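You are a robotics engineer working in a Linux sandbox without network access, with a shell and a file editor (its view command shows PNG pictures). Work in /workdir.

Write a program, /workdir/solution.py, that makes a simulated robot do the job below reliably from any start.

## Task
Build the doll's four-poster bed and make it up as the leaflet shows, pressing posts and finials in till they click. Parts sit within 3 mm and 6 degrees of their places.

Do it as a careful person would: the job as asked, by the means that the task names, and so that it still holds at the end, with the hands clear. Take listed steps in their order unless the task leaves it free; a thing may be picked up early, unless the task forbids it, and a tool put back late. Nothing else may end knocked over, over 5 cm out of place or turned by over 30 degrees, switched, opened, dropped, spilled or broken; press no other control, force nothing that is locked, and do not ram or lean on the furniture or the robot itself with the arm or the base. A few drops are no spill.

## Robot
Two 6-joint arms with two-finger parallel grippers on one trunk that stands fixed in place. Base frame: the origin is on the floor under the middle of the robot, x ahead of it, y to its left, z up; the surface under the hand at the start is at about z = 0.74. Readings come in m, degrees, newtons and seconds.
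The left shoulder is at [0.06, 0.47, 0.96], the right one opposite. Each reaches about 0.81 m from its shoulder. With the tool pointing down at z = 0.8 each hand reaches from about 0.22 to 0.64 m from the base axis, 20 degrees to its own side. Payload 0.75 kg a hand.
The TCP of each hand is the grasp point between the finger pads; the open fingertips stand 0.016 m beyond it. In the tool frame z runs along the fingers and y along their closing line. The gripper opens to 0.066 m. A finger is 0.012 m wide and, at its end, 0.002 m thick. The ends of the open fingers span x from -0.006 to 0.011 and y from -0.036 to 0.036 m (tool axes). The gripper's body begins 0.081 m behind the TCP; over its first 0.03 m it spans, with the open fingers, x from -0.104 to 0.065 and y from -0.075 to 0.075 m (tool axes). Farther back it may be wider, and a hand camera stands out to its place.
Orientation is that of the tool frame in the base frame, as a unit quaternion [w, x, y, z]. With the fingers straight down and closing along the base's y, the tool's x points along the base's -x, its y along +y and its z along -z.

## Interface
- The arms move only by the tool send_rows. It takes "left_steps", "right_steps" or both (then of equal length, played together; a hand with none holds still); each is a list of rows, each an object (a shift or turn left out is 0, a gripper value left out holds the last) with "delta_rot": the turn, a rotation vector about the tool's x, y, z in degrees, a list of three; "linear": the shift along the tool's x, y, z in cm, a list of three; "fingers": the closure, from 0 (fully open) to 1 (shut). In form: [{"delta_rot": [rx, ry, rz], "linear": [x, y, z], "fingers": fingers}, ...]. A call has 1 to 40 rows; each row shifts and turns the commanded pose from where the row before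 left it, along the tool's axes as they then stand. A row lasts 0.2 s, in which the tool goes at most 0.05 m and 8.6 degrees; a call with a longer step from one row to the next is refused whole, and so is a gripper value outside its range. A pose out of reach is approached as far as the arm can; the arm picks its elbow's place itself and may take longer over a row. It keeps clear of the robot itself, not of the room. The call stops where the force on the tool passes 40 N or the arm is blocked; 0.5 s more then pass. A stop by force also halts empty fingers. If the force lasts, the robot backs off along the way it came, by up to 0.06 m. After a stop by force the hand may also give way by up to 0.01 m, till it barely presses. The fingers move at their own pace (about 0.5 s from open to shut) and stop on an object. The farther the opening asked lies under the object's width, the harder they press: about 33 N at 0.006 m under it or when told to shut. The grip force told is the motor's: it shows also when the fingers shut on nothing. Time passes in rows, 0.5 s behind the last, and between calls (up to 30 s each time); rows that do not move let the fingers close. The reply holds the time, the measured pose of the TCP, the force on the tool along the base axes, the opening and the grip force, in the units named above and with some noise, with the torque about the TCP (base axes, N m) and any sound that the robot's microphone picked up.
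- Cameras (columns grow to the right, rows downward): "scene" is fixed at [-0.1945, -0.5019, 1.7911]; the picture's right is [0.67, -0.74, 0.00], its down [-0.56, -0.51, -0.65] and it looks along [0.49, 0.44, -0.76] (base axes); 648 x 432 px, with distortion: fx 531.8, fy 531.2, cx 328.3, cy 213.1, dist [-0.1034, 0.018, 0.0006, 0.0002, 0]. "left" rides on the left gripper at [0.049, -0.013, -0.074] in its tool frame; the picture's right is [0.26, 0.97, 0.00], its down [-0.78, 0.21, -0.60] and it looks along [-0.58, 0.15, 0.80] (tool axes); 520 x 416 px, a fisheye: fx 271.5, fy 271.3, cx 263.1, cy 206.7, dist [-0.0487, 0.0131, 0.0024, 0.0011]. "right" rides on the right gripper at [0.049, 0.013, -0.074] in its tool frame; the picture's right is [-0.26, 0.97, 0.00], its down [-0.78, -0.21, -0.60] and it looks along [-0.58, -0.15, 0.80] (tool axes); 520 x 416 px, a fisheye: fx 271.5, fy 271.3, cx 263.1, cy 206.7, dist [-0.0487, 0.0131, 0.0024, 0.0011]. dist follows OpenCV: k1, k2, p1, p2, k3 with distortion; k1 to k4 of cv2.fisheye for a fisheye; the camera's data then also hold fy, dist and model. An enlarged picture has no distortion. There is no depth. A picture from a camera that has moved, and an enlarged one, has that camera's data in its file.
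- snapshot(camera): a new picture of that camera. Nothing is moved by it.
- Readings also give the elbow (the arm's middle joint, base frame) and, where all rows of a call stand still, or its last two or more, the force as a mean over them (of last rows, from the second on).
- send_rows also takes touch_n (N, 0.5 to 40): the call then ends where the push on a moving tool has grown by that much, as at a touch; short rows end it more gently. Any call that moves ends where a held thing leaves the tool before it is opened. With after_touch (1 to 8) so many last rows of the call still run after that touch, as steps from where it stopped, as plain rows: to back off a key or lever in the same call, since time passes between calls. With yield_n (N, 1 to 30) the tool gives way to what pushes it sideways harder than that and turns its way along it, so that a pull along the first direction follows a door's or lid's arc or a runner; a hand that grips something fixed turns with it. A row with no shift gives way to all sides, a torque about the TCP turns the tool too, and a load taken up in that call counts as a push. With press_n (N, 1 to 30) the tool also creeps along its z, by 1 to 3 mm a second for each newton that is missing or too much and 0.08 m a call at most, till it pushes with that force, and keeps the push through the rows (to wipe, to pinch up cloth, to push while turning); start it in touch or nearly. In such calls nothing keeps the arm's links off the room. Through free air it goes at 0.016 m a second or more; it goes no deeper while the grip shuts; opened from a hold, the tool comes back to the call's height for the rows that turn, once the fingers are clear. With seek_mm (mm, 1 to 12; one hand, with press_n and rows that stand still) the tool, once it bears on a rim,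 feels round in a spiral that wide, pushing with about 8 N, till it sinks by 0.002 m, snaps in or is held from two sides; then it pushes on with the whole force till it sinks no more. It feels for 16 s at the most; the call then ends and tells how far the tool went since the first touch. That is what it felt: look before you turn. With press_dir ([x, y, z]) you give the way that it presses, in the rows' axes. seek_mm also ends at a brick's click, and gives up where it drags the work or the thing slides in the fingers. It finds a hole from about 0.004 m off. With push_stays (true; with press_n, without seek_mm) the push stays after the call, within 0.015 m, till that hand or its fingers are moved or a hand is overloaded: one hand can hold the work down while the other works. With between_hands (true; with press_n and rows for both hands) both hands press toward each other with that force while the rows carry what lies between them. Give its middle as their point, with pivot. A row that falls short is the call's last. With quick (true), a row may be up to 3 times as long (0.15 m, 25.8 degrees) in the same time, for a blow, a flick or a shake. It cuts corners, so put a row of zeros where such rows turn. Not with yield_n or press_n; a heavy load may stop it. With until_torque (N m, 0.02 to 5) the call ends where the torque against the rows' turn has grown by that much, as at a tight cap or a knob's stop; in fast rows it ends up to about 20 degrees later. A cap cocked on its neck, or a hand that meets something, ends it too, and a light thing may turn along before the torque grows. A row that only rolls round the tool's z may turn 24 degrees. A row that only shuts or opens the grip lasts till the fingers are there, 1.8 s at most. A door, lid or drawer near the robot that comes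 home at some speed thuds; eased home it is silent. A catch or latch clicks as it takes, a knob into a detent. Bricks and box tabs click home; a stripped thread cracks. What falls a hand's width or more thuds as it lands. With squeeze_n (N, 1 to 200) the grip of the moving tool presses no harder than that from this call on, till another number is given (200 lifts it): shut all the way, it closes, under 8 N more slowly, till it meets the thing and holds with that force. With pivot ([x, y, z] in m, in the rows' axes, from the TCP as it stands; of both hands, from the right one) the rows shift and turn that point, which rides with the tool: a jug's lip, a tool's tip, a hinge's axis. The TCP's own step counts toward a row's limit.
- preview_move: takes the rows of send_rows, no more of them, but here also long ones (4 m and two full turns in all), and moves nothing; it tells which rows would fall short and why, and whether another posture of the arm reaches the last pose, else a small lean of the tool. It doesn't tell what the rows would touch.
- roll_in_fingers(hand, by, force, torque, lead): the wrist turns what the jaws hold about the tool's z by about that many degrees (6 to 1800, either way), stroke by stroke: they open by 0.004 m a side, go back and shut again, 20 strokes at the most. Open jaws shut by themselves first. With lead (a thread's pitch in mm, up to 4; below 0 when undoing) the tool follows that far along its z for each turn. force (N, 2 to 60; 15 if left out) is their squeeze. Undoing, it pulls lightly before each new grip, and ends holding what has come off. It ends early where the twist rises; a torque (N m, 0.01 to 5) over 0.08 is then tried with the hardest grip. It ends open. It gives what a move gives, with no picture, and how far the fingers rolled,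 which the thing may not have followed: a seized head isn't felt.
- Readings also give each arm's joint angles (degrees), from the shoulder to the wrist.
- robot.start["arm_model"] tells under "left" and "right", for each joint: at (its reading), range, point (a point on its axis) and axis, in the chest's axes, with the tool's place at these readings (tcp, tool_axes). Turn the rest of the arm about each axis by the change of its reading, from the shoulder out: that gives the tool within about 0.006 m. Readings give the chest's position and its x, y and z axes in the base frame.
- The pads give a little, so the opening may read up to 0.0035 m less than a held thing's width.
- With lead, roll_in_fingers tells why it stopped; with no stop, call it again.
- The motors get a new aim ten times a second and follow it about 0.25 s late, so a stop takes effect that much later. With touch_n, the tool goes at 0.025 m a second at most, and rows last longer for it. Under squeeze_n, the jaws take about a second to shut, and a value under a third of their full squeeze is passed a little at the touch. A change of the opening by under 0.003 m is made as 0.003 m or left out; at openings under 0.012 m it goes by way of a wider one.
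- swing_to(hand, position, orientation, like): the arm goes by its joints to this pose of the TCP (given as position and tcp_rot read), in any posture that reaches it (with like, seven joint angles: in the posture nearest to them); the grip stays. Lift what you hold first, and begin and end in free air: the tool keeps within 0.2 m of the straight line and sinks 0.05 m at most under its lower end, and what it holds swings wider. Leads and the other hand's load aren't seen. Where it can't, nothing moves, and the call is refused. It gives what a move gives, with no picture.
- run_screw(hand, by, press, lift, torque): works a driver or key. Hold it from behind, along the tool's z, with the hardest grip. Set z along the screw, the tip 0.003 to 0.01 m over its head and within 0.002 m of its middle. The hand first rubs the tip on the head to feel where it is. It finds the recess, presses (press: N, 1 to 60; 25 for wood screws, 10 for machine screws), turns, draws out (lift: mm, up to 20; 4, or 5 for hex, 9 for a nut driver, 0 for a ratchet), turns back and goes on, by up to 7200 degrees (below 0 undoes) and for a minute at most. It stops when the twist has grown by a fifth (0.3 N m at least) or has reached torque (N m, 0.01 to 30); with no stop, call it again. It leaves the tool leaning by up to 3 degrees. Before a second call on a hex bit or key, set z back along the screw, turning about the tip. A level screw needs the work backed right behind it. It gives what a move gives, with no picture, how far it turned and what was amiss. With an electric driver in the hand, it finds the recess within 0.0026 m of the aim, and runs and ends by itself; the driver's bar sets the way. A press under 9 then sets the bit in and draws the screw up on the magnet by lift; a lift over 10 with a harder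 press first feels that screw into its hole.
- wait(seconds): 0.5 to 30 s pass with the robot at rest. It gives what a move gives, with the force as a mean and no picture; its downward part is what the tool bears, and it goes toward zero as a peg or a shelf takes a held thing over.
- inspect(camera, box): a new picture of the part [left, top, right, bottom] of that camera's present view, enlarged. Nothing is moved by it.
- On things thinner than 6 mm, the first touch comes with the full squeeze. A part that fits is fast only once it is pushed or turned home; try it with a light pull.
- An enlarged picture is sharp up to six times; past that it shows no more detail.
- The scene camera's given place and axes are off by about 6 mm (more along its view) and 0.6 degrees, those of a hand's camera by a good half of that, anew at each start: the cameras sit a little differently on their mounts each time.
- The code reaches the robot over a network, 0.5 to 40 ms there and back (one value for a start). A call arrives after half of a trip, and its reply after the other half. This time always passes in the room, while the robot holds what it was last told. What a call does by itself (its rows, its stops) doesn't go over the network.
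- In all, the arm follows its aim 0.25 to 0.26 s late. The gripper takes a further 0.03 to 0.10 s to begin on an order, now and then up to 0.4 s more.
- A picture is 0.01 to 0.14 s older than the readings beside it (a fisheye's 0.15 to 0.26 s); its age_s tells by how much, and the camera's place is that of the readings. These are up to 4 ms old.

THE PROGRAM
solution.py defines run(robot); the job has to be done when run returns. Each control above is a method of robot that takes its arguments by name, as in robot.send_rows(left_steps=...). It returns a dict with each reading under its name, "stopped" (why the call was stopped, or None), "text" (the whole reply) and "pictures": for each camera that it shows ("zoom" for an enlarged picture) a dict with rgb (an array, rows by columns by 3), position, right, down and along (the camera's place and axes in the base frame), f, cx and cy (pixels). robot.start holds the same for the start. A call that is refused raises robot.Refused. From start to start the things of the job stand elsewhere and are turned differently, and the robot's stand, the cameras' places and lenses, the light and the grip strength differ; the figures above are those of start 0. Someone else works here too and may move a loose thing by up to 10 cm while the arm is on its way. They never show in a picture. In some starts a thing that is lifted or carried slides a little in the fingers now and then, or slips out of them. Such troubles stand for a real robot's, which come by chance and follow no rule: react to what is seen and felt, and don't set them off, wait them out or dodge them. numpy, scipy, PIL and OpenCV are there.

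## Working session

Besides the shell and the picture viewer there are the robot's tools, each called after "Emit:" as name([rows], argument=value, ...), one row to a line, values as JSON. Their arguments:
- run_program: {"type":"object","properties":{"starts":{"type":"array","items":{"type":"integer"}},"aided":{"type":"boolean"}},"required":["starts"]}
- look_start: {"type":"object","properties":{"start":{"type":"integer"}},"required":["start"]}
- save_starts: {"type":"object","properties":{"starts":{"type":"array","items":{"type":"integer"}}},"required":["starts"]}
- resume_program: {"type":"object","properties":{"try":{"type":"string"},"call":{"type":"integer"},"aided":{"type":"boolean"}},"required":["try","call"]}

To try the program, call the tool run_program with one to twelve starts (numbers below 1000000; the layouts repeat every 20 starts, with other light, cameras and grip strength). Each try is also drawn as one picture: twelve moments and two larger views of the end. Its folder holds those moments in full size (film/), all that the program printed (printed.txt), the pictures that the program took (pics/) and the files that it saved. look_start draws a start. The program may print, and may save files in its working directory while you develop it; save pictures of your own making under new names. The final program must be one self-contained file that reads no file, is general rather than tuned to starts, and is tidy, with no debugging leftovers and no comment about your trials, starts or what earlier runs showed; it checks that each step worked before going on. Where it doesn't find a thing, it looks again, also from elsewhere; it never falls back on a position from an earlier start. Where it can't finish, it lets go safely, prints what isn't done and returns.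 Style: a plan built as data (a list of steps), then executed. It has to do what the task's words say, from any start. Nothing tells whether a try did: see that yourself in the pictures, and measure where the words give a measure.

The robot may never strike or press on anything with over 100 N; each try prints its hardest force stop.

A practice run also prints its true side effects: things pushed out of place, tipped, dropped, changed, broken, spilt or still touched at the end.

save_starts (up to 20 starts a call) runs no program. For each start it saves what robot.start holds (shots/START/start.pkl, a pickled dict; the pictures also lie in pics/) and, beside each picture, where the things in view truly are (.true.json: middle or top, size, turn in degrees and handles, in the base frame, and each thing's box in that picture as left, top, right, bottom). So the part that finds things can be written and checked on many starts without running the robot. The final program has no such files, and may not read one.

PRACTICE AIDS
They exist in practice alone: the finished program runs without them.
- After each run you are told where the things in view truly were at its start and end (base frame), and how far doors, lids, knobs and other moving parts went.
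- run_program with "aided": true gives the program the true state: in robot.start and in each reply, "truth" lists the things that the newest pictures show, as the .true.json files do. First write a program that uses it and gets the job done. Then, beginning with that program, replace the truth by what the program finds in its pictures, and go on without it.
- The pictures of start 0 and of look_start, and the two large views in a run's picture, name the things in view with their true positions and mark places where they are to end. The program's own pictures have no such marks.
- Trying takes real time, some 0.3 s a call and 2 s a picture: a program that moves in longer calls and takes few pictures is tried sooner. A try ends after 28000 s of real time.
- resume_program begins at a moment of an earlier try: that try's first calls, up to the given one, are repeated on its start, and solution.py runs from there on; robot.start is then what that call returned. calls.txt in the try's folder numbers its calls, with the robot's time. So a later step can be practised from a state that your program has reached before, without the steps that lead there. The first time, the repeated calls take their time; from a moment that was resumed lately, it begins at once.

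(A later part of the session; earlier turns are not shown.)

View /workdir/pics/scenes0.png

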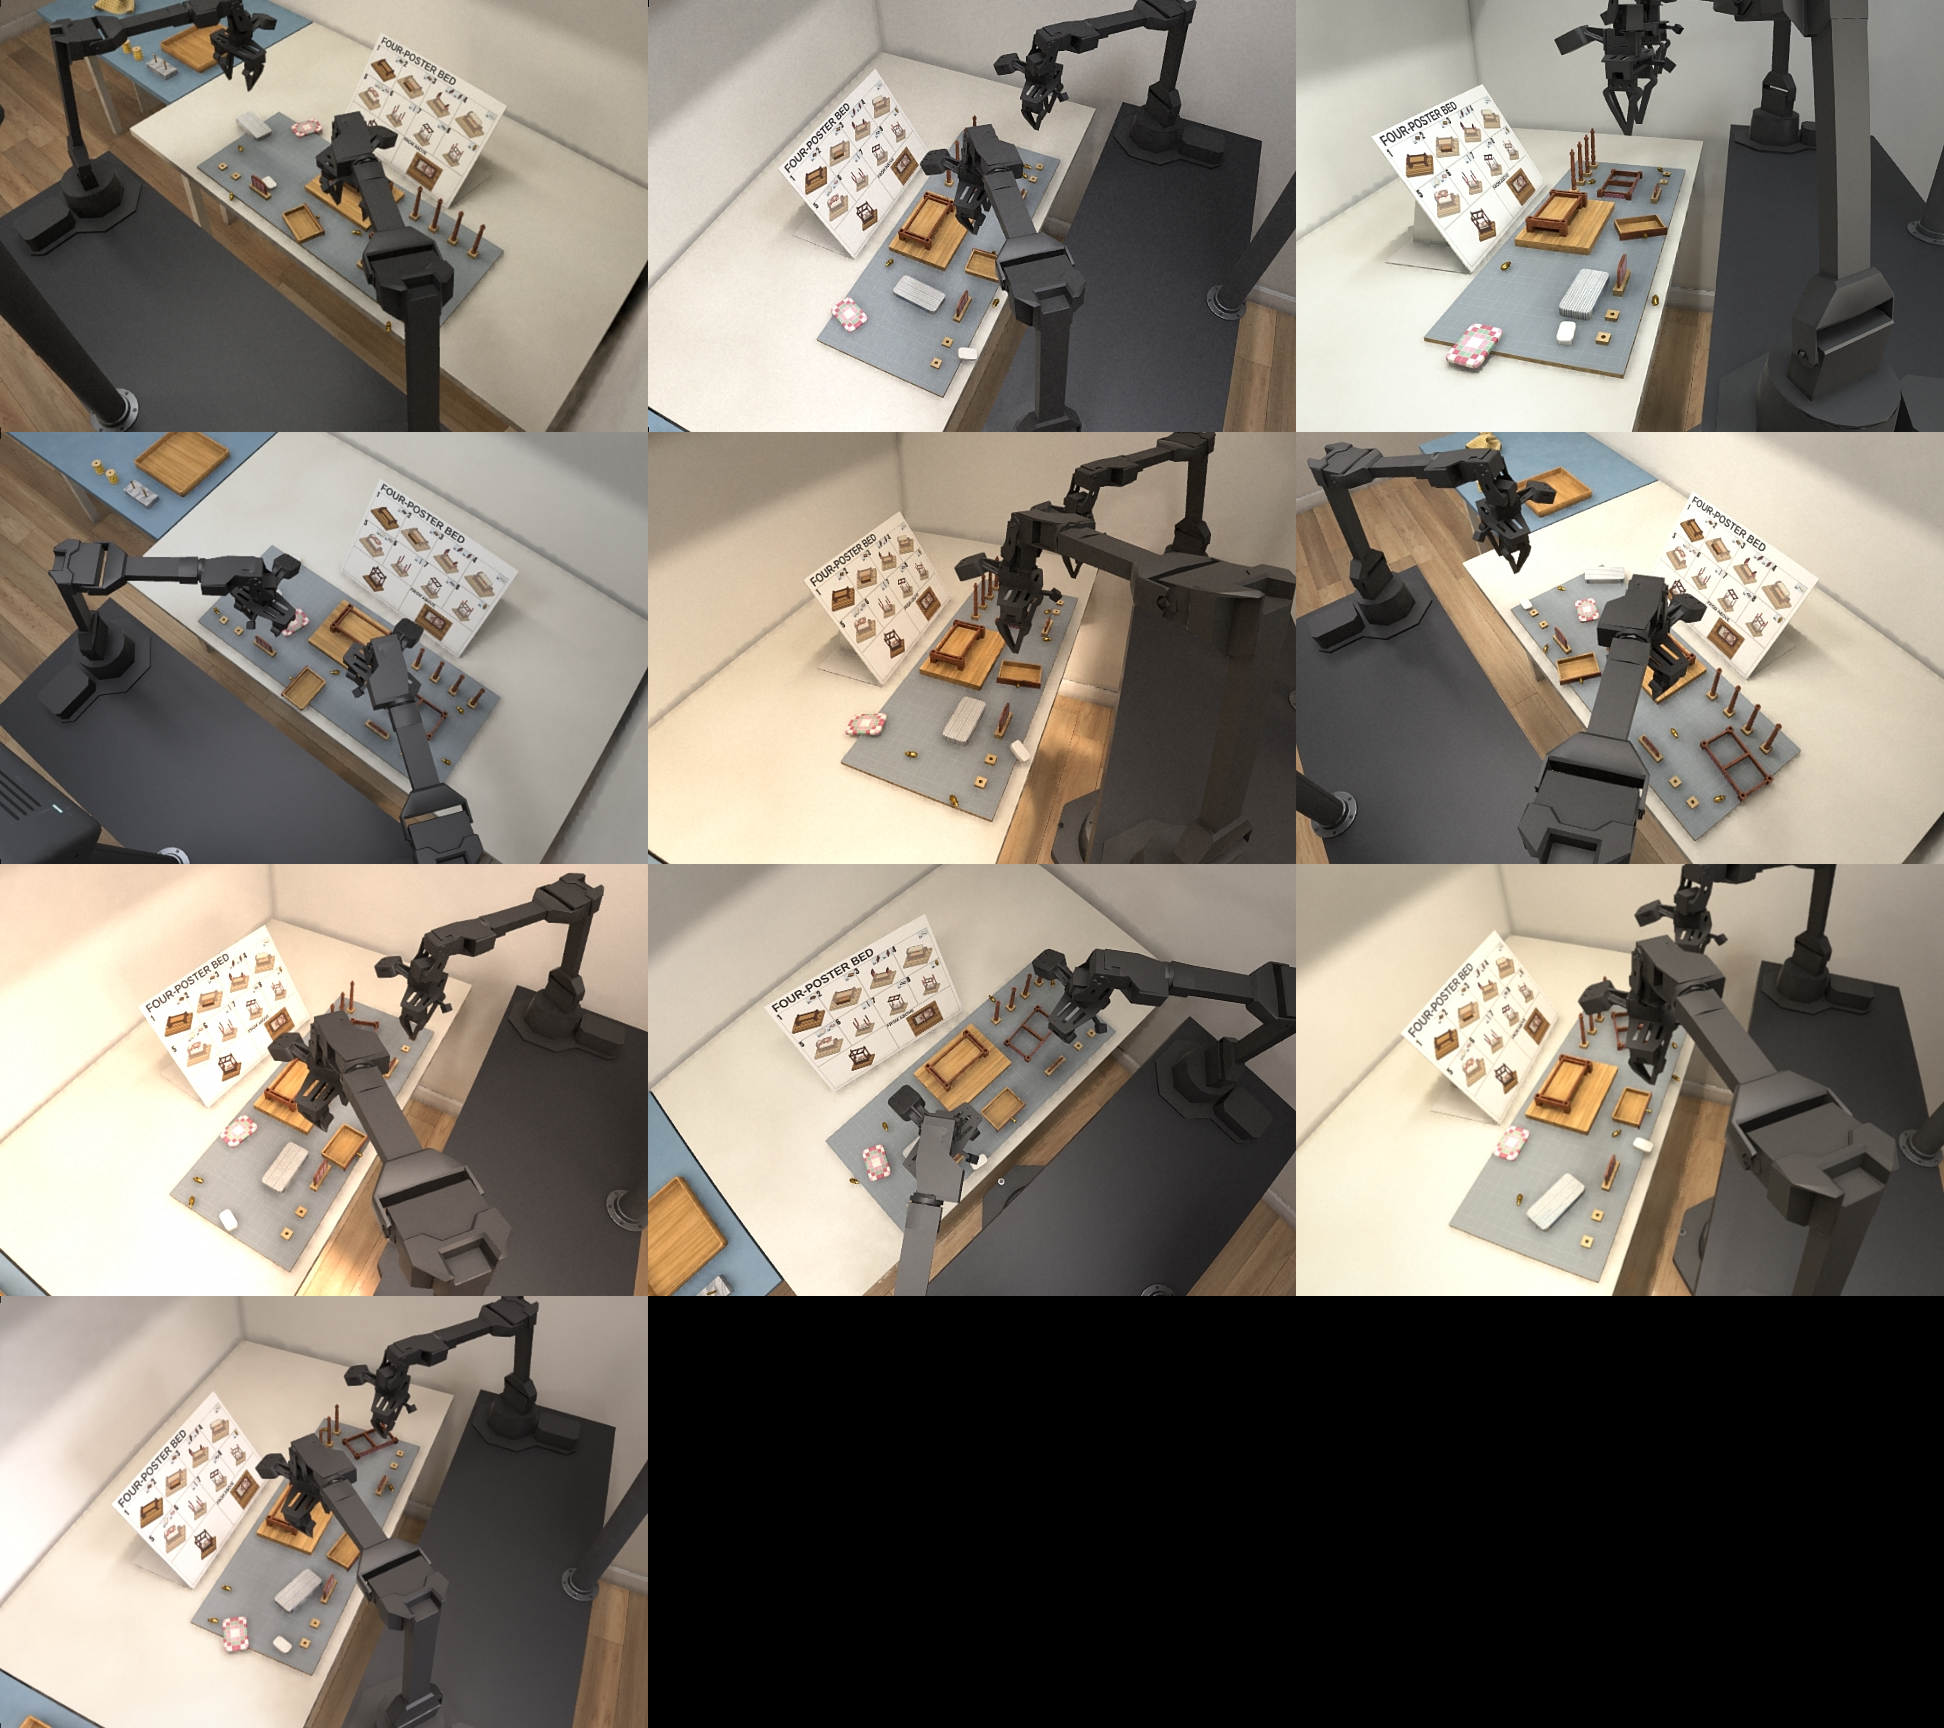

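```bash
cd /workdir; python3 - <<'E'
import json
for s in range(7,20):
    T={}
    for c in ['scene','left','right']:
        for t in json.load(open(f'/workdir/shots/{s}/pics/000_{c}.true.json'))['things']:
            T[(t['name'],tuple(t['centre']))]=t
    b=[t for t in T.values() if 'project' in t['name']][0]
    print('---',s,b['centre'],b['size'],b['yaw'])
    o=''
    for k in sorted(T):
        t=T[k]
        if 'project' in t['name']: continue
        o+=f"{t['name'].split()[-1][:5]} {t['centre'][0]-b['centre'][0]:.3f},{t['centre'][1]-b['centre'][1]:.3f},{t['centre'][2]} y{t['yaw']:.0f} t{t['tilt']}; "
    print(o)
E
```

```text
--- 7 [0.45, -0.08, 0.751] [0.78, 0.32, 0.022] -90.0
pillo -0.152,0.138,0.755 y170 t0; post 0.095,-0.339,0.808 y-90 t0; post 0.095,-0.281,0.808 y-90 t0; post 0.095,-0.223,0.808 y-90 t0; post 0.095,-0.165,0.808 y-90 t0; finia 0.029,0.399,0.746 y-151 t90; finia 0.067,-0.368,0.755 y136 t90; finia 0.078,0.251,0.755 y163 t90; finia 0.150,-0.204,0.755 y-2 t90; frame -0.003,-0.210,0.757 y-84 t0; footb -0.110,-0.185,0.766 y-90 t0; headb -0.110,0.185,0.777 y-90 t0; trund -0.103,0.000,0.758 y-90 t0; quilt 0.024,0.326,0.753 y-24 t0; mattr -0.030,0.205,0.758 y-90 t0; 
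--- 8 [0.5, 0.02, 0.751] [0.78, 0.32, 0.022] -90.0
pillo -0.153,0.093,0.755 y-99 t0; post 0.095,-0.339,0.808 y-90 t0; post 0.095,-0.281,0.808 y-90 t0; post 0.095,-0.223,0.808 y-90 t0; post 0.095,-0.165,0.808 y-90 t0; finia -0.172,-0.132,0.746 y-118 t90; finia -0.140,-0.240,0.755 y-53 t90; finia -0.086,0.081,0.755 y-117 t90; finia 0.046,0.296,0.755 y104 t90; frame -0.002,-0.262,0.757 y-63 t0; footb -0.110,-0.185,0.766 y-90 t0; headb -0.110,0.185,0.777 y-90 t0; trund -0.103,0.000,0.758 y-90 t0; quilt 0.128,0.180,0.753 y-90 t0; mattr -0.028,0.276,0.758 y69 t0; 
--- 9 [0.45, 0.02, 0.751] [0.78, 0.32, 0.022] -90.0
pillo -0.070,0.355,0.755 y-106 t0; post 0.095,-0.339,0.808 y-90 t0; post 0.095,-0.281,0.808 y-90 t0; post 0.095,-0.223,0.808 y-90 t0; post 0.095,-0.165,0.808 y-90 t0; finia -0.136,-0.191,0.755 y131 t90; finia 0.108,0.366,0.755 y18 t90; finia 0.124,0.277,0.755 y11 t90; finia 0.131,-0.335,0.755 y-178 t90; frame -0.015,-0.340,0.757 y53 t0; footb -0.110,-0.185,0.766 y-90 t0; headb -0.110,0.185,0.777 y-90 t0; trund -0.112,0.055,0.758 y-100 t0; quilt 0.043,0.374,0.753 y123 t0; mattr -0.043,0.214,0.758 y-109 t0; 
--- 10 [0.5, -0.03, 0.751] [0.78, 0.32, 0.022] -90.0
pillo -0.167,0.210,0.753 y112 t21; post 0.095,-0.339,0.808 y-90 t0; post 0.095,-0.281,0.808 y-90 t0; post 0.095,-0.223,0.808 y-90 t0; post 0.095,-0.165,0.808 y-90 t0; finia -0.172,-0.403,0.746 y85 t90; finia -0.148,0.253,0.755 y31 t90; finia -0.106,0.124,0.755 y-45 t90; finia 0.097,-0.126,0.755 y-158 t90; frame -0.037,-0.322,0.757 y-85 t0; footb -0.110,-0.185,0.766 y-90 t0; headb -0.110,0.185,0.777 y-90 t0; trund -0.094,-0.072,0.758 y180 t0; quilt -0.043,0.290,0.753 y92 t0; mattr -0.105,0.044,0.758 y30 t0; 
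--- 11 [0.5, 0.07, 0.751] [0.78, 0.32, 0.022] -90.0
pillo -0.098,0.120,0.755 y-15 t0; post 0.095,-0.339,0.808 y-90 t0; post 0.095,-0.281,0.808 y-90 t0; post 0.095,-0.223,0.808 y-90 t0; post 0.095,-0.165,0.808 y-90 t0; finia -0.094,0.384,0.755 y58 t90; finia 0.057,-0.383,0.755 y-29 t90; finia 0.089,0.356,0.755 y-74 t90; finia 0.144,-0.201,0.755 y-124 t90; frame -0.010,-0.230,0.757 y-90 t0; footb -0.110,-0.185,0.766 y-90 t0; headb -0.110,0.185,0.777 y-90 t0; trund -0.100,-0.039,0.758 y-58 t0; quilt 0.100,0.169,0.753 y-14 t0; mattr -0.047,0.240,0.758 y109 t0; 
--- 12 [0.45, 0.02, 0.751] [0.78, 0.32, 0.022] -90.0
frame 0.054,0.000,0.774 y-90 t0; pillo -0.073,0.362,0.755 y-24 t0; post 0.095,-0.339,0.808 y-90 t0; post 0.095,-0.281,0.808 y-90 t0; post 0.095,-0.223,0.808 y-90 t0; post 0.095,-0.165,0.808 y-90 t0; finia -0.157,0.163,0.755 y-70 t90; finia 0.006,-0.183,0.755 y3 t90; finia 0.083,0.384,0.755 y54 t90; frame 0.005,-0.289,0.757 y-99 t0; footb -0.110,-0.185,0.766 y-90 t0; headb -0.110,0.185,0.777 y-90 t0; trund -0.129,-0.038,0.758 y-105 t0; quilt 0.095,0.320,0.753 y9 t0; mattr -0.043,0.258,0.758 y-74 t0; 
--- 13 [0.55, -0.08, 0.751] [0.78, 0.32, 0.022] -90.0
pillo -0.033,0.327,0.755 y80 t0; post 0.095,-0.339,0.808 y-90 t0; post 0.095,-0.281,0.808 y-90 t0; post 0.095,-0.223,0.808 y-90 t0; post 0.095,-0.165,0.808 y-90 t0; finia -0.090,-0.055,0.755 y-7 t90; finia -0.074,-0.323,0.755 y38 t90; finia 0.028,0.349,0.755 y38 t90; finia 0.037,0.262,0.755 y-89 t90; frame -0.010,-0.230,0.757 y-90 t0; footb -0.110,-0.185,0.766 y-90 t0; headb -0.110,0.185,0.777 y-90 t0; trund -0.089,0.023,0.758 y-80 t0; quilt 0.092,0.373,0.753 y-116 t0; mattr -0.030,0.205,0.758 y-90 t0; 
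--- 14 [0.5, 0.07, 0.751] [0.78, 0.32, 0.022] -90.0
pillo 0.096,0.361,0.755 y-137 t0; post 0.095,-0.339,0.808 y-90 t0; post 0.095,-0.281,0.808 y-90 t0; post 0.095,-0.223,0.808 y-90 t0; post 0.095,-0.165,0.808 y-90 t0; finia -0.145,-0.299,0.755 y-109 t90; finia -0.086,0.249,0.755 y72 t90; finia -0.080,0.178,0.755 y-108 t90; finia 0.143,-0.244,0.755 y123 t90; frame 0.021,-0.403,0.754 y-94 t4; footb -0.110,-0.185,0.766 y-90 t0; headb -0.110,0.185,0.777 y-90 t0; trund -0.117,-0.048,0.758 y150 t0; quilt 0.067,0.258,0.753 y26 t0; mattr -0.002,0.389,0.758 y-176 t0; 
--- 15 [0.45, -0.03, 0.751] [0.78, 0.32, 0.022] -90.0
pillo 0.128,0.164,0.755 y103 t0; post 0.095,-0.339,0.808 y-90 t0; post 0.095,-0.281,0.808 y-90 t0; post 0.095,-0.223,0.808 y-90 t0; post 0.095,-0.165,0.808 y-90 t0; finia -0.145,0.245,0.755 y-176 t90; finia -0.045,-0.395,0.75 y-118 t134; finia -0.012,-0.337,0.755 y-150 t90; finia 0.109,0.291,0.755 y-179 t90; frame -0.014,-0.253,0.757 y7 t0; footb -0.110,-0.185,0.766 y-90 t0; headb -0.110,0.185,0.777 y-90 t0; trund -0.132,-0.062,0.758 y82 t0; quilt 0.105,0.350,0.753 y-6 t0; mattr -0.037,0.235,0.758 y-54 t0; 
--- 16 [0.45, 0.02, 0.751] [0.78, 0.32, 0.022] -90.0
frame 0.054,0.000,0.774 y-90 t0; pillo 0.147,0.306,0.755 y105 t0; post 0.095,-0.339,0.808 y-90 t0; post 0.095,-0.281,0.808 y-90 t0; post 0.095,-0.223,0.808 y-90 t0; post 0.095,-0.165,0.808 y-90 t0; finia -0.164,0.321,0.75 y-171 t134; finia -0.042,-0.135,0.755 y88 t90; finia 0.129,0.222,0.755 y90 t90; frame 0.005,-0.330,0.757 y79 t0; footb -0.110,-0.185,0.766 y-90 t0; headb -0.110,0.185,0.777 y-90 t0; trund -0.133,0.090,0.758 y-92 t0; quilt 0.060,0.167,0.753 y-170 t0; mattr -0.025,0.303,0.758 y-145 t0; 
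--- 17 [0.45, 0.02, 0.751] [0.78, 0.32, 0.022] -90.0
pillo 0.039,0.319,0.755 y-141 t0; post 0.095,-0.339,0.808 y-90 t0; post 0.095,-0.281,0.808 y-90 t0; post 0.095,-0.223,0.808 y-90 t0; post 0.095,-0.165,0.808 y-90 t0; finia -0.173,0.283,0.746 y-176 t90; finia -0.126,-0.083,0.755 y-75 t90; finia 0.107,0.312,0.755 y138 t90; finia 0.122,-0.171,0.755 y162 t90; frame -0.003,-0.288,0.757 y88 t0; footb -0.110,-0.185,0.766 y-90 t0; headb -0.110,0.185,0.777 y-90 t0; trund -0.125,0.078,0.758 y-148 t0; quilt -0.013,0.221,0.753 y70 t0; mattr -0.041,0.387,0.758 y-75 t0; 
--- 18 [0.55, -0.03, 0.751] [0.78, 0.32, 0.022] -90.0
pillo -0.089,0.252,0.755 y-79 t0; post 0.095,-0.339,0.808 y-90 t0; post 0.095,-0.281,0.808 y-90 t0; post 0.095,-0.223,0.808 y-90 t0; post 0.095,-0.165,0.808 y-90 t0; finia -0.170,-0.394,0.746 y176 t90; finia -0.152,0.130,0.755 y52 t90; finia -0.122,-0.371,0.755 y92 t90; finia -0.087,0.156,0.755 y11 t90; frame 0.003,-0.204,0.757 y-104 t0; footb -0.110,-0.185,0.766 y-90 t0; headb -0.110,0.185,0.777 y-90 t0; trund -0.136,-0.074,0.758 y-116 t0; quilt -0.061,0.382,0.753 y-117 t0; mattr 0.017,0.180,0.758 y25 t0; 
--- 19 [0.5, -0.03, 0.751] [0.78, 0.32, 0.022] -90.0
pillo -0.048,0.378,0.755 y28 t0; post 0.095,-0.339,0.808 y-90 t0; post 0.095,-0.281,0.808 y-90 t0; post 0.095,-0.223,0.808 y-90 t0; post 0.095,-0.165,0.808 y-90 t0; finia -0.142,-0.254,0.755 y53 t90; finia -0.089,-0.041,0.755 y35 t90; finia -0.074,-0.077,0.755 y-8 t90; finia 0.134,0.339,0.755 y-127 t90; frame -0.040,-0.358,0.756 y-72 t1; footb -0.110,-0.185,0.766 y-90 t0; headb -0.110,0.185,0.777 y-90 t0; trund -0.144,0.077,0.758 y-74 t0; quilt 0.091,0.153,0.753 y6 t0; mattr -0.056,0.243,0.758 y87 t0; 
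```

```bash
cd /workdir; mkdir -p dev; cat > solution.py <<'E'
import numpy as np, pickle
from scipy.spatial.transform import Rotation as Rot
from PIL import Image

def quatR(q): return Rot.from_quat([q[1],q[2],q[3],q[0]]).as_matrix()
DOWN=np.diag([-1.,1,-1])
def Rz(d): return Rot.from_euler('z',d,degrees=True).as_matrix()
def Ry(d): return Rot.from_euler('y',d,degrees=True).as_matrix()
def rows(p0,R0,p1,R1,step=0.04,ang=8):
    rv=Rot.from_matrix(R0.T@R1).as_rotvec(degrees=True)
    n=max(1,int(np.ceil(max(np.linalg.norm(p1-p0)/step,np.linalg.norm(rv)/ang))))
    out=[];R=R0
    for i in range(n):
        out.append(dict(delta_rot=list(map(float,rv/n)),linear=list(map(float,100*R.T@(p1-p0)/n))))
        R=R@Rot.from_rotvec(rv/n,degrees=True).as_matrix()
    return out
def run(robot):
    r=robot.start
    print([m for m in dir(robot) if not m.startswith('_')])
    def go(h,p,R):
        nonlocal r
        p0=np.array(r[h+'_position']);R0=quatR(r[h+'_tcp_rot'])
        r=robot.send_rows(**{h+'_steps':rows(p0,R0,np.array(p),R)})
        print(h,p,r[h+'_position'],Rot.from_matrix(R.T@quatR(r[h+'_tcp_rot'])).as_rotvec(degrees=True).round(1),r[h+'_ft_force'],r['stopped'],list(r['pictures']))
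    go('left',[0.3,0.45,1.0],DOWN)
    print(r['text'])
    go('right',[0.3,-0.45,1.0],DOWN)
    s=robot.snapshot(camera='scene'); print(s['text'])
    for b in ([340,20,520,210],[350,40,440,120],[420,60,510,140],[335,90,425,170],[400,120,490,200],[300,160,410,240]):
        s=robot.inspect(camera='scene',box=b)
        print(s['text'],{k:(v if k!='rgb' else v.shape) for k,v in s['pictures']['zoom'].items()})
    go('left',[0.45,0.07,0.98],Ry(-10)@DOWN)
    s=robot.snapshot(camera='left')
    s=robot.inspect(camera='left',box=[130,100,390,308])
    print(s['text'],{k:(v if k!='rgb' else v.shape) for k,v in s['pictures']['zoom'].items()})
    go('left',[0.52,0.07,0.95],Ry(-15)@DOWN)
    s=robot.snapshot(camera='left')
    s=robot.inspect(camera='left',box=[130,100,390,308])
E
```

```text
(no output)
```

Emit:
run_program(starts=[0], aided=true)

```text
start 0: the program ran to its end; ended at 8 s after 15 calls; force stops 0; side effects: none; picture: runs/003_start0/film.png
truly, at the start (base frame, m): linen trundle middle [0.392, 0.094, 0.758], turned 71.0 degrees; headboard middle [0.39, 0.255, 0.777], turned -90.0 degrees; footboard middle [0.39, -0.115, 0.766], turned -90.0 degrees; striped mattress middle [0.555, 0.458, 0.758], turned -99.0 degrees; patchwork quilt middle [0.657, 0.339, 0.753], turned 158.0 degrees; bed pillow middle [0.427, 0.258, 0.755], turned -12.0 degrees; canopy frame middle [0.487, -0.133, 0.757], turned -105.0 degrees; bed post middle [0.595, -0.095, 0.808], turned -90.0 degrees; bed post middle [0.595, -0.153, 0.808], turned -90.0 degrees; bed post middle [0.595, -0.211, 0.808], turned -90.0 degrees; bed post middle [0.595, -0.269, 0.808], turned -90.0 degrees; brass finial middle [0.332, 0.304, 0.748], turned -167.0 degrees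; brass finial middle [0.466, 0.418, 0.755], turned -20.0 degrees; brass finial middle [0.456, -0.02, 0.755], turned 33.0 degrees; brass finial middle [0.31, -0.235, 0.746], turned 125.0 degrees; grey project board middle [0.5, 0.07, 0.751], turned -90.0 degrees
truly, at the end (base frame, m): linen trundle middle [0.392, 0.094, 0.758], turned 71.0 degrees; headboard middle [0.39, 0.255, 0.777], turned -90.0 degrees; footboard middle [0.39, -0.115, 0.766], turned -90.0 degrees; striped mattress middle [0.555, 0.458, 0.758], turned -99.0 degrees; patchwork quilt middle [0.657, 0.339, 0.753], turned 158.0 degrees; bed pillow middle [0.427, 0.258, 0.755], turned -12.0 degrees; canopy frame middle [0.487, -0.133, 0.757], turned -105.0 degrees; bed post middle [0.595, -0.095, 0.808], turned -90.0 degrees; bed post middle [0.595, -0.153, 0.808], turned -90.0 degrees; bed post middle [0.595, -0.211, 0.808], turned -90.0 degrees; bed post middle [0.595, -0.269, 0.808], turned -90.0 degrees; brass finial middle [0.332, 0.304, 0.748], turned -167.0 degrees; brass finial middle [0.466, 0.418, 0.755], turned -20.0 degrees; brass finial middle [0.456, -0.02, 0.755], turned 33.0 degrees; brass finial middle [0.31, -0.235, 0.746], turned 125.0 degrees; bed frame middle [0.554, 0.07, 0.774], turned -90.0 degrees
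0.0001, -0.0001, 0.96]
chest axes: [[1.0, 0.0, 0.0], [0.0, 1.0, 0.0], [0.0, 0.0, 1.0]]
right [0.3, -0.45, 1.0] [0.2998, -0.4486, 0.9977] [-0.6 -0.1  0.2] [2.2, -0.4, 0.3] None []
taken
2.23 times; it has an f, cx and cy of its own {'position': array([-0.1945, -0.5019,  1.7911]), 'right': array([ 0.6707, -0.7417,  0.    ]), 'down': array([-0.5609, -0.5072, -0.6543]), 'along': array([ 0.4853,  0.4389, -0.7562]), 'f': 1184.9, 'cx': 91.2, 'cy': 443.1, 'age_s': 0.074, 'rgb': (436, 648, 3)}
5.28 times; it has an f, cx and cy of its own {'position': array([-0.1945, -0.5019,  1.7911]), 'right': array([ 0.6707, -0.7417,  0.    ]), 'down': array([-0.5609, -0.5072, -0.6543]), 'along': array([ 0.4853,  0.4389, -0.7562]), 'f': 2806.8, 'cx': -33.1, 'cy': 929.7, 'age_s': 0.094, 'rgb': (436, 648, 3)}
5.25 times; it has an f, cx and cy of its own {'position': array([-0.1945, -0.5019,  1.7911]), 'right': array([ 0.6707, -0.7417,  0.    ]), 'down': array([-0.5609, -0.5072, -0.6543]), 'along': array([ 0.4853,  0.4389, -0.7562]), 'f': 2792.3, 'cx': -405.1, 'cy': 822.3, 'age_s': 0.058, 'rgb': (436, 648, 3)}
5.37 times; it has an f, cx and cy of its own {'position': array([-0.1945, -0.5019,  1.7911]), 'right': array([ 0.6707, -0.7417,  0.    ]), 'down': array([-0.5609, -0.5072, -0.6543]), 'along': array([ 0.4853,  0.4389, -0.7562]), 'f': 2857.4, 'cx': 43.8, 'cy': 668.4, 'age_s': 0.088, 'rgb': (436, 648, 3)}
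5.37 times; it has an f, cx and cy of its own {'position': array([-0.1945, -0.5019,  1.7911]), 'right': array([ 0.6707, -0.7417,  0.    ]), 'down': array([-0.5609, -0.5072, -0.6543]), 'along': array([ 0.4853,  0.4389, -0.7562]), 'f': 2854.3, 'cx': -308.3, 'cy': 506.9, 'age_s': 0.061, 'rgb': (436, 648, 3)}
5.43 times; it has an f, cx and cy of its own {'position': array([-0.1945, -0.5019,  1.7911]), 'right': array([ 0.6707, -0.7417,  0.    ]), 'down': array([-0.5609, -0.5072, -0.6543]), 'along': array([ 0.4853,  0.4389, -0.7562]), 'f': 2888.0, 'cx': 178.3, 'cy': 289.8, 'age_s': 0.081, 'rgb': (436, 648, 3)}
left [0.45, 0.07, 0.98] [0.4469, 0.0745, 0.976] [-0.8  0.4  0.5] [-1.9, 2.9, -0.8] None []
1.70 times; it has an f, cx and cy of its own {'position': array([0.3873, 0.0613, 1.0406]), 'right': array([-0.2456,  0.969 , -0.0276]), 'down': array([0.6661, 0.1893, 0.7214]), 'along': array([ 0.7044,  0.1587, -0.6919]), 'f': 461.1, 'cx': 267.3, 'cy': 266.0, 'age_s': 0.25, 'rgb': (520, 520, 3)}
left [0.52, 0.07, 0.95] [0.52, 0.0666, 0.9509] [-0.  -0.1 -0.3] [-3.6, 3.8, -1.1] None []
```

```bash
cd /workdir; ls runs/003_start0 runs/003_start0/pics; head -40 runs/003_start0/printed.txt; cat runs/003_start0/calls.txt | cut -c1-200; python3 - <<'E'
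from PIL import Image
import glob
fs=sorted(glob.glob('runs/003_start0/pics/*zoom*.png'))
print(fs)
W=Image.new('RGB',(648*2,436*2))
for i,f in enumerate(fs[1:5]): W.paste(Image.open(f),(648*(i%2),436*(i//2)))
W.save('pics/a.png')
E
```

```text
runs/003_start0:
calls.txt
film
film.png
pics
printed.txt
solution.py

runs/003_start0/pics:
000_left.json
000_left.png
000_right.json
000_right.png
000_scene.json
000_scene.png
003_scene.json
003_scene.png
004_zoom.json
004_zoom.png
005_zoom.json
005_zoom.png
006_zoom.json
006_zoom.png
007_zoom.json
007_zoom.png
008_zoom.json
008_zoom.png
009_zoom.json
009_zoom.png
011_left.json
011_left.png
012_zoom.json
012_zoom.png
014_left.json
014_left.png
015_zoom.json
015_zoom.png
['Refused', 'start']
left [0.3, 0.45, 1.0] [0.3026, 0.4482, 1.0] [ 0.1 -0.2 -0.2] [2.0, -1.1, 0.5] None []
time: 1.6
left_position: [0.3026, 0.4482, 1.0]
left_tcp_rot: [0.002, -0.002, 1.0, -0.001]
left_ft_force: [2.0, -1.1, 0.5]
left_torque: [0.05, 0.0, 0.02]
left_width: 0.0659
left_grip_force: 0.2
left_joint angles: [5.0, -20.7, 0.0, 122.6, 0.1, 78.0, 5.2]
left_elbow: [0.01, 0.4738, 1.262]
right_position: [0.3416, -0.0839, 1.002]
right_tcp_rot: [-0.008, -0.004, 1.0, -0.009]
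right_ft_force: [0.3, 1.6, 1.1]
right_torque: [-0.02, 0.02, -0.03]
right_width: 0.0659
right_grip_force: 0.1
right_joint angles: [53.9, 25.4, 0.0, 65.3, 0.1, 90.7, 53.4]
right_elbow: [0.1681, -0.3231, 1.205]
left joints allow a turn about the tool's z of: [180.0, -170.0]
chest position: [-0.0001, -0.0001, 0.96]
chest axes: [[1.0, 0.0, 0.0], [0.0, 1.0, 0.0], [0.0, 0.0, 1.0]]
right [0.3, -0.45, 1.0] [0.2998, -0.4486, 0.9977] [-0.6 -0.1  0.2] [2.2, -0.4, 0.3] None []
taken
2.23 times; it has an f, cx and cy of its own {'position': array([-0.1945, -0.5019,  1.7911]), 'right': array([ 0.6707, -0.7417,  0.    ]), 'down': array([-0.5609, -0.5072, -0.6543]), 'along': array([ 0.4853,  0.4389, -0.7562]), 'f': 1184.9, 'cx': 91.2, 'cy': 443.1, 'age_s': 0.074, 'rgb': (436, 648, 3)}
5.28 times; it has an f, cx and cy of its own {'position': array([-0.1945, -0.5019,  1.7911]), 'right': array([ 0.6707, -0.7417,  0.    ]), 'down': array([-0.5609, -0.5072, -0.6543]), 'along': array([ 0.4853,  0.4389, -0.7562]), 'f': 2806.8, 'cx': -33.1, 'cy': 929.7, 'age_s': 0.094, 'rgb': (436, 648, 3)}
5.25 times; it has an f, cx and cy of its own {'position': array([-0.1945, -0.5019,  1.7911]), 'right': array([ 0.6707, -0.7417,  0.    ]), 'down': array([-0.5609, -0.5072, -0.6543]), 'along': array([ 0.4853,  0.4389, -0.7562]), 'f': 2792.3, 'cx': -405.1, 'cy': 822.3, 'age_s': 0.058, 'rgb': (436, 648, 3)}
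5.37 times; it has an f, cx and cy of its own {'position': array([-0.1945, -0.5019,  1.7911]), 'right': array([ 0.6707, -0.7417,  0.    ]), 'down': array([-0.5609, -0.5072, -0.6543]), 'along': array([ 0.4853,  0.4389, -0.7562]), 'f': 2857.4, 'cx': 43.8, 'cy': 668.4, 'age_s': 0.088, 'rgb': (436, 648, 3)}
5.37 times; it has an f, cx and cy of its own {'position': array([-0.1945, -0.5019,  1.7911]), 'right': array([ 0.6707, -0.7417,  0.    ]), 'down': array([-0.5609, -0.5072, -0.6543]), 'along': array([ 0.4853,  0.4389, -0.7562]), 'f': 2854.3, 'cx': -308.3, 'cy': 506.9, 'age_s': 0.061, 'rgb': (436, 648, 3)}
5.43 times; it has an f, cx and cy of its own {'position': array([-0.1945, -0.5019,  1.7911]), 'right': array([ 0.6707, -0.7417,  0.    ]), 'down': array([-0.5609, -0.5072, -0.6543]), 'along': array([ 0.4853,  0.4389, -0.7562]), 'f': 2888.0, 'cx': 178.3, 'cy': 289.8, 'age_s': 0.081, 'rgb': (436, 648, 3)}
left [0.45, 0.07, 0.98] [0.4469, 0.0745, 0.976] [-0.8  0.4  0.5] [-1.9, 2.9, -0.8] None []
1.70 times; it has an f, cx and cy of its own {'position': array([0.3873, 0.0613, 1.0406]), 'right': array([-0.2456,  0.969 , -0.0276]), 'down': array([0.6661, 0.1893, 0.7214]), 'along': array([ 0.7044,  0.1587, -0.6919]), 'f': 461.1, 'cx': 267.3, 'cy': 266.0, 'age_s': 0.25, 'rgb': (520, 520, 3)}
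left [0.52, 0.07, 0.95] [0.52, 0.0666, 0.9509] [-0.  -0.1 -0.3] [-3.6, 3.8, -1.1] None []
1 1.6 s send_rows
2 4.1 s send_rows
3 4.1 s snapshot
4 4.2 s inspect
5 4.2 s inspect
6 4.2 s inspect
7 4.2 s inspect
8 4.3 s inspect
9 4.3 s inspect
10 7.0 s send_rows
11 7.0 s snapshot
12 7.1 s inspect
13 8.1 s send_rows
14 8.1 s snapshot
15 8.1 s inspect
['runs/003_start0/pics/004_zoom.png', 'runs/003_start0/pics/005_zoom.png', 'runs/003_start0/pics/006_zoom.png', 'runs/003_start0/pics/007_zoom.png', 'runs/003_start0/pics/008_zoom.png', 'runs/003_start0/pics/009_zoom.png', 'runs/003_start0/pics/012_zoom.png', 'runs/003_start0/pics/015_zoom.png']
```

View /workdir/pics/a.png

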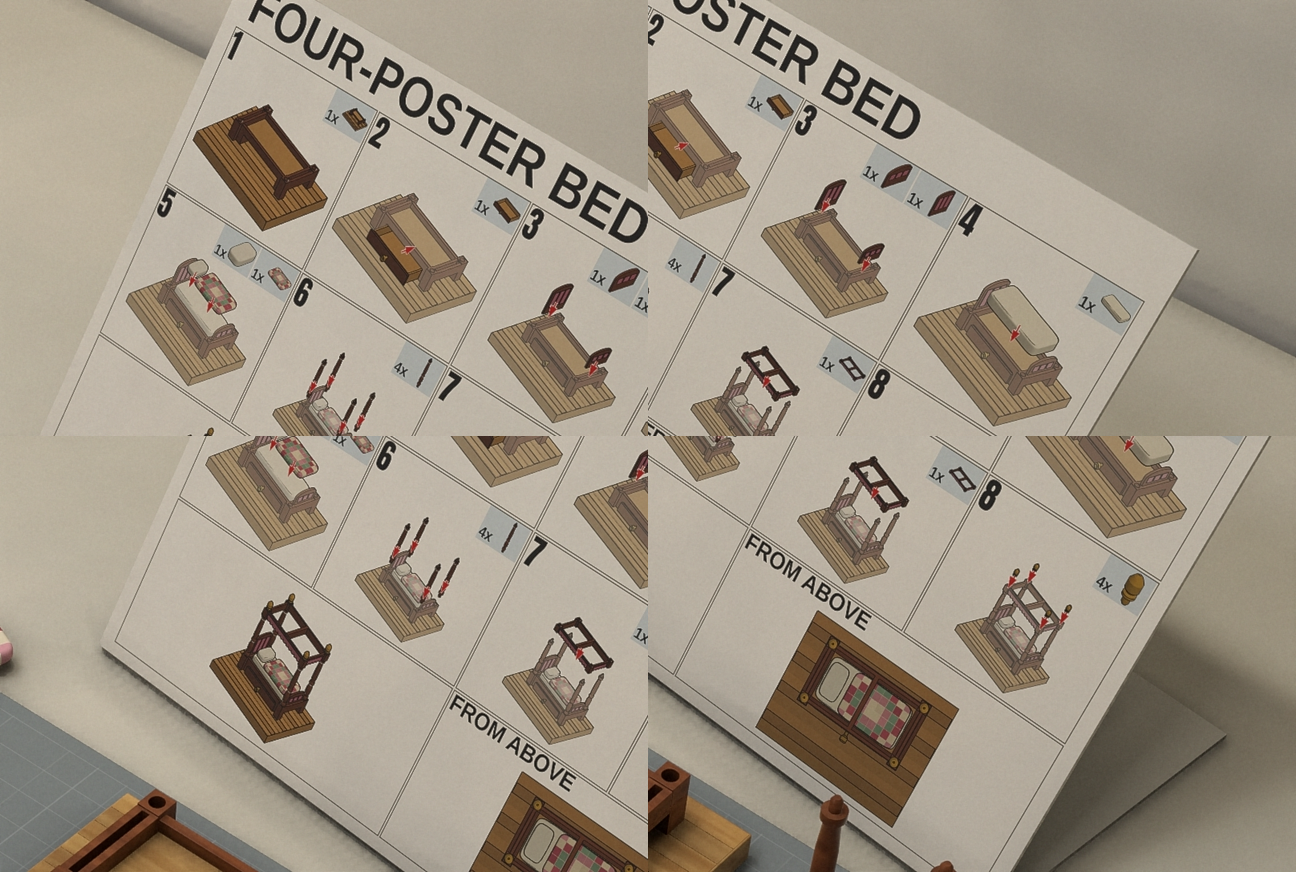

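View /workdir/runs/003_start0/film.png

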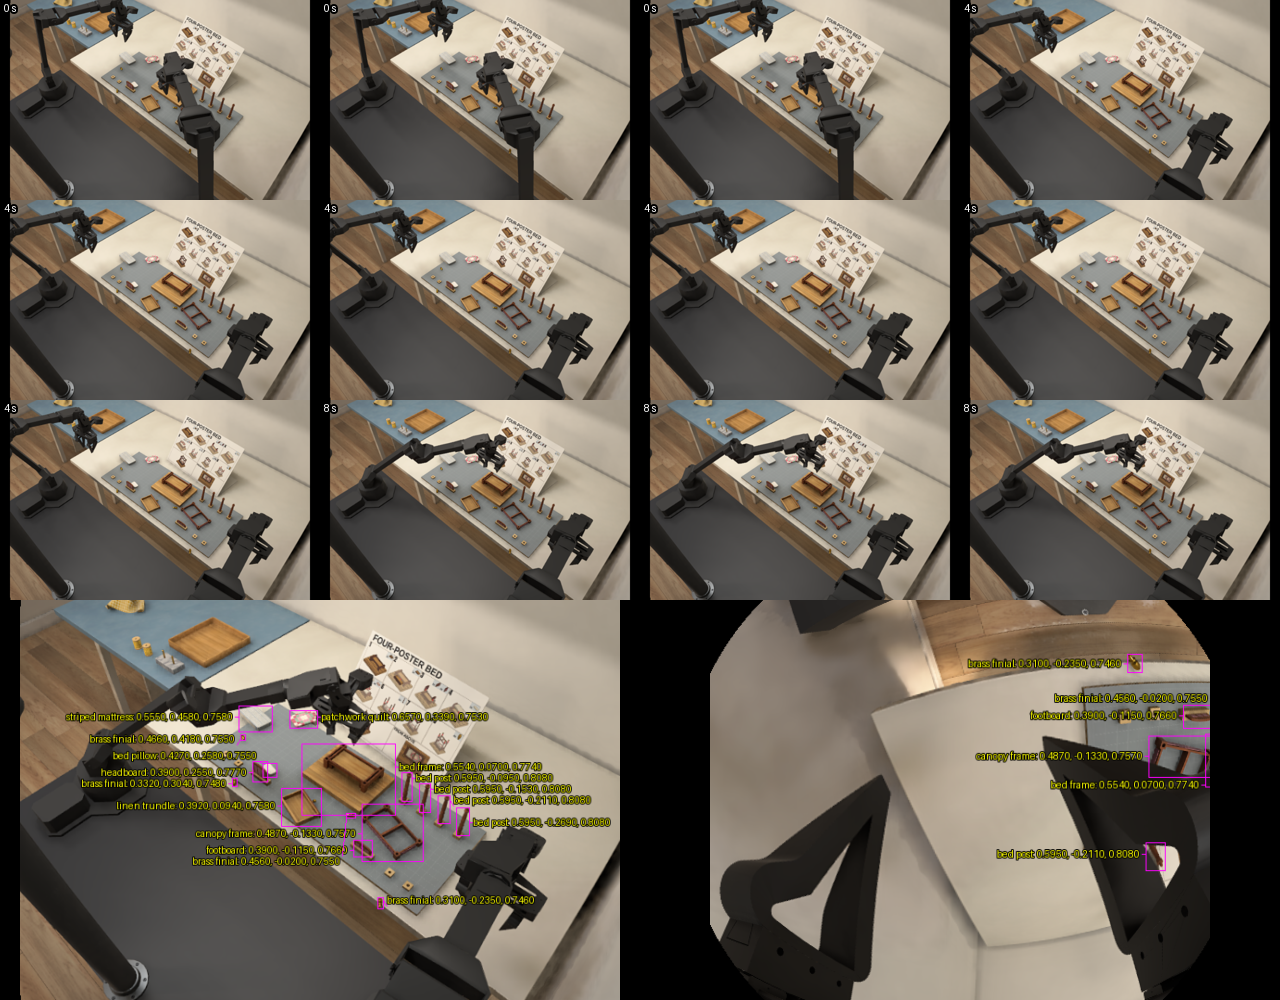

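```bash
cd /workdir; python3 - <<'E'
from PIL import Image
d='runs/003_start0/pics/'
W=Image.new('RGB',(1700,1040))
W.paste(Image.open(d+'009_zoom.png'),(0,0))
W.paste(Image.open(d+'011_left.png'),(650,0))
W.paste(Image.open(d+'012_zoom.png'),(1180,0))
W.paste(Image.open(d+'014_left.png'),(650,520))
W.paste(Image.open(d+'015_zoom.png'),(1180,520))
W.paste(Image.open(d+'003_scene.png'),(0,520))
W.save('pics/a.png')
E
cat runs/003_start0/pics/012_zoom.json; cat shots/12/pics/000_*.true.json | tr '{' '\n' | grep "bed frame"
```

```text
{"position": [0.3873, 0.0613, 1.0406], "right": [-0.2456, 0.969, -0.0276], "down": [0.6661, 0.1893, 0.7214], "along": [0.7044, 0.1587, -0.6919], "f": 461.1, "cx": 267.3, "cy": 266.0, "age_s": 0.25}"name": "bed frame", "centre": [0.504, 0.02, 0.774], "size": [0.21, 0.158, 0.05], "yaw": -90.0, "tilt": 0, "foot_top_z": [0.749, 0.799], "box": [59, 107, 205, 246]}]}
"name": "bed frame", "centre": [0.504, 0.02, 0.774], "size": [0.21, 0.158, 0.05], "yaw": -90.0, "tilt": 0, "foot_top_z": [0.749, 0.799], "box": [338, 103, 479, 247]}]}
"name": "bed frame", "centre": [0.504, 0.02, 0.774], "size": [0.21, 0.158, 0.05], "yaw": -90.0, "tilt": 0, "foot_top_z": [0.749, 0.799], "box": [272, 157, 361, 233]}]}
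```

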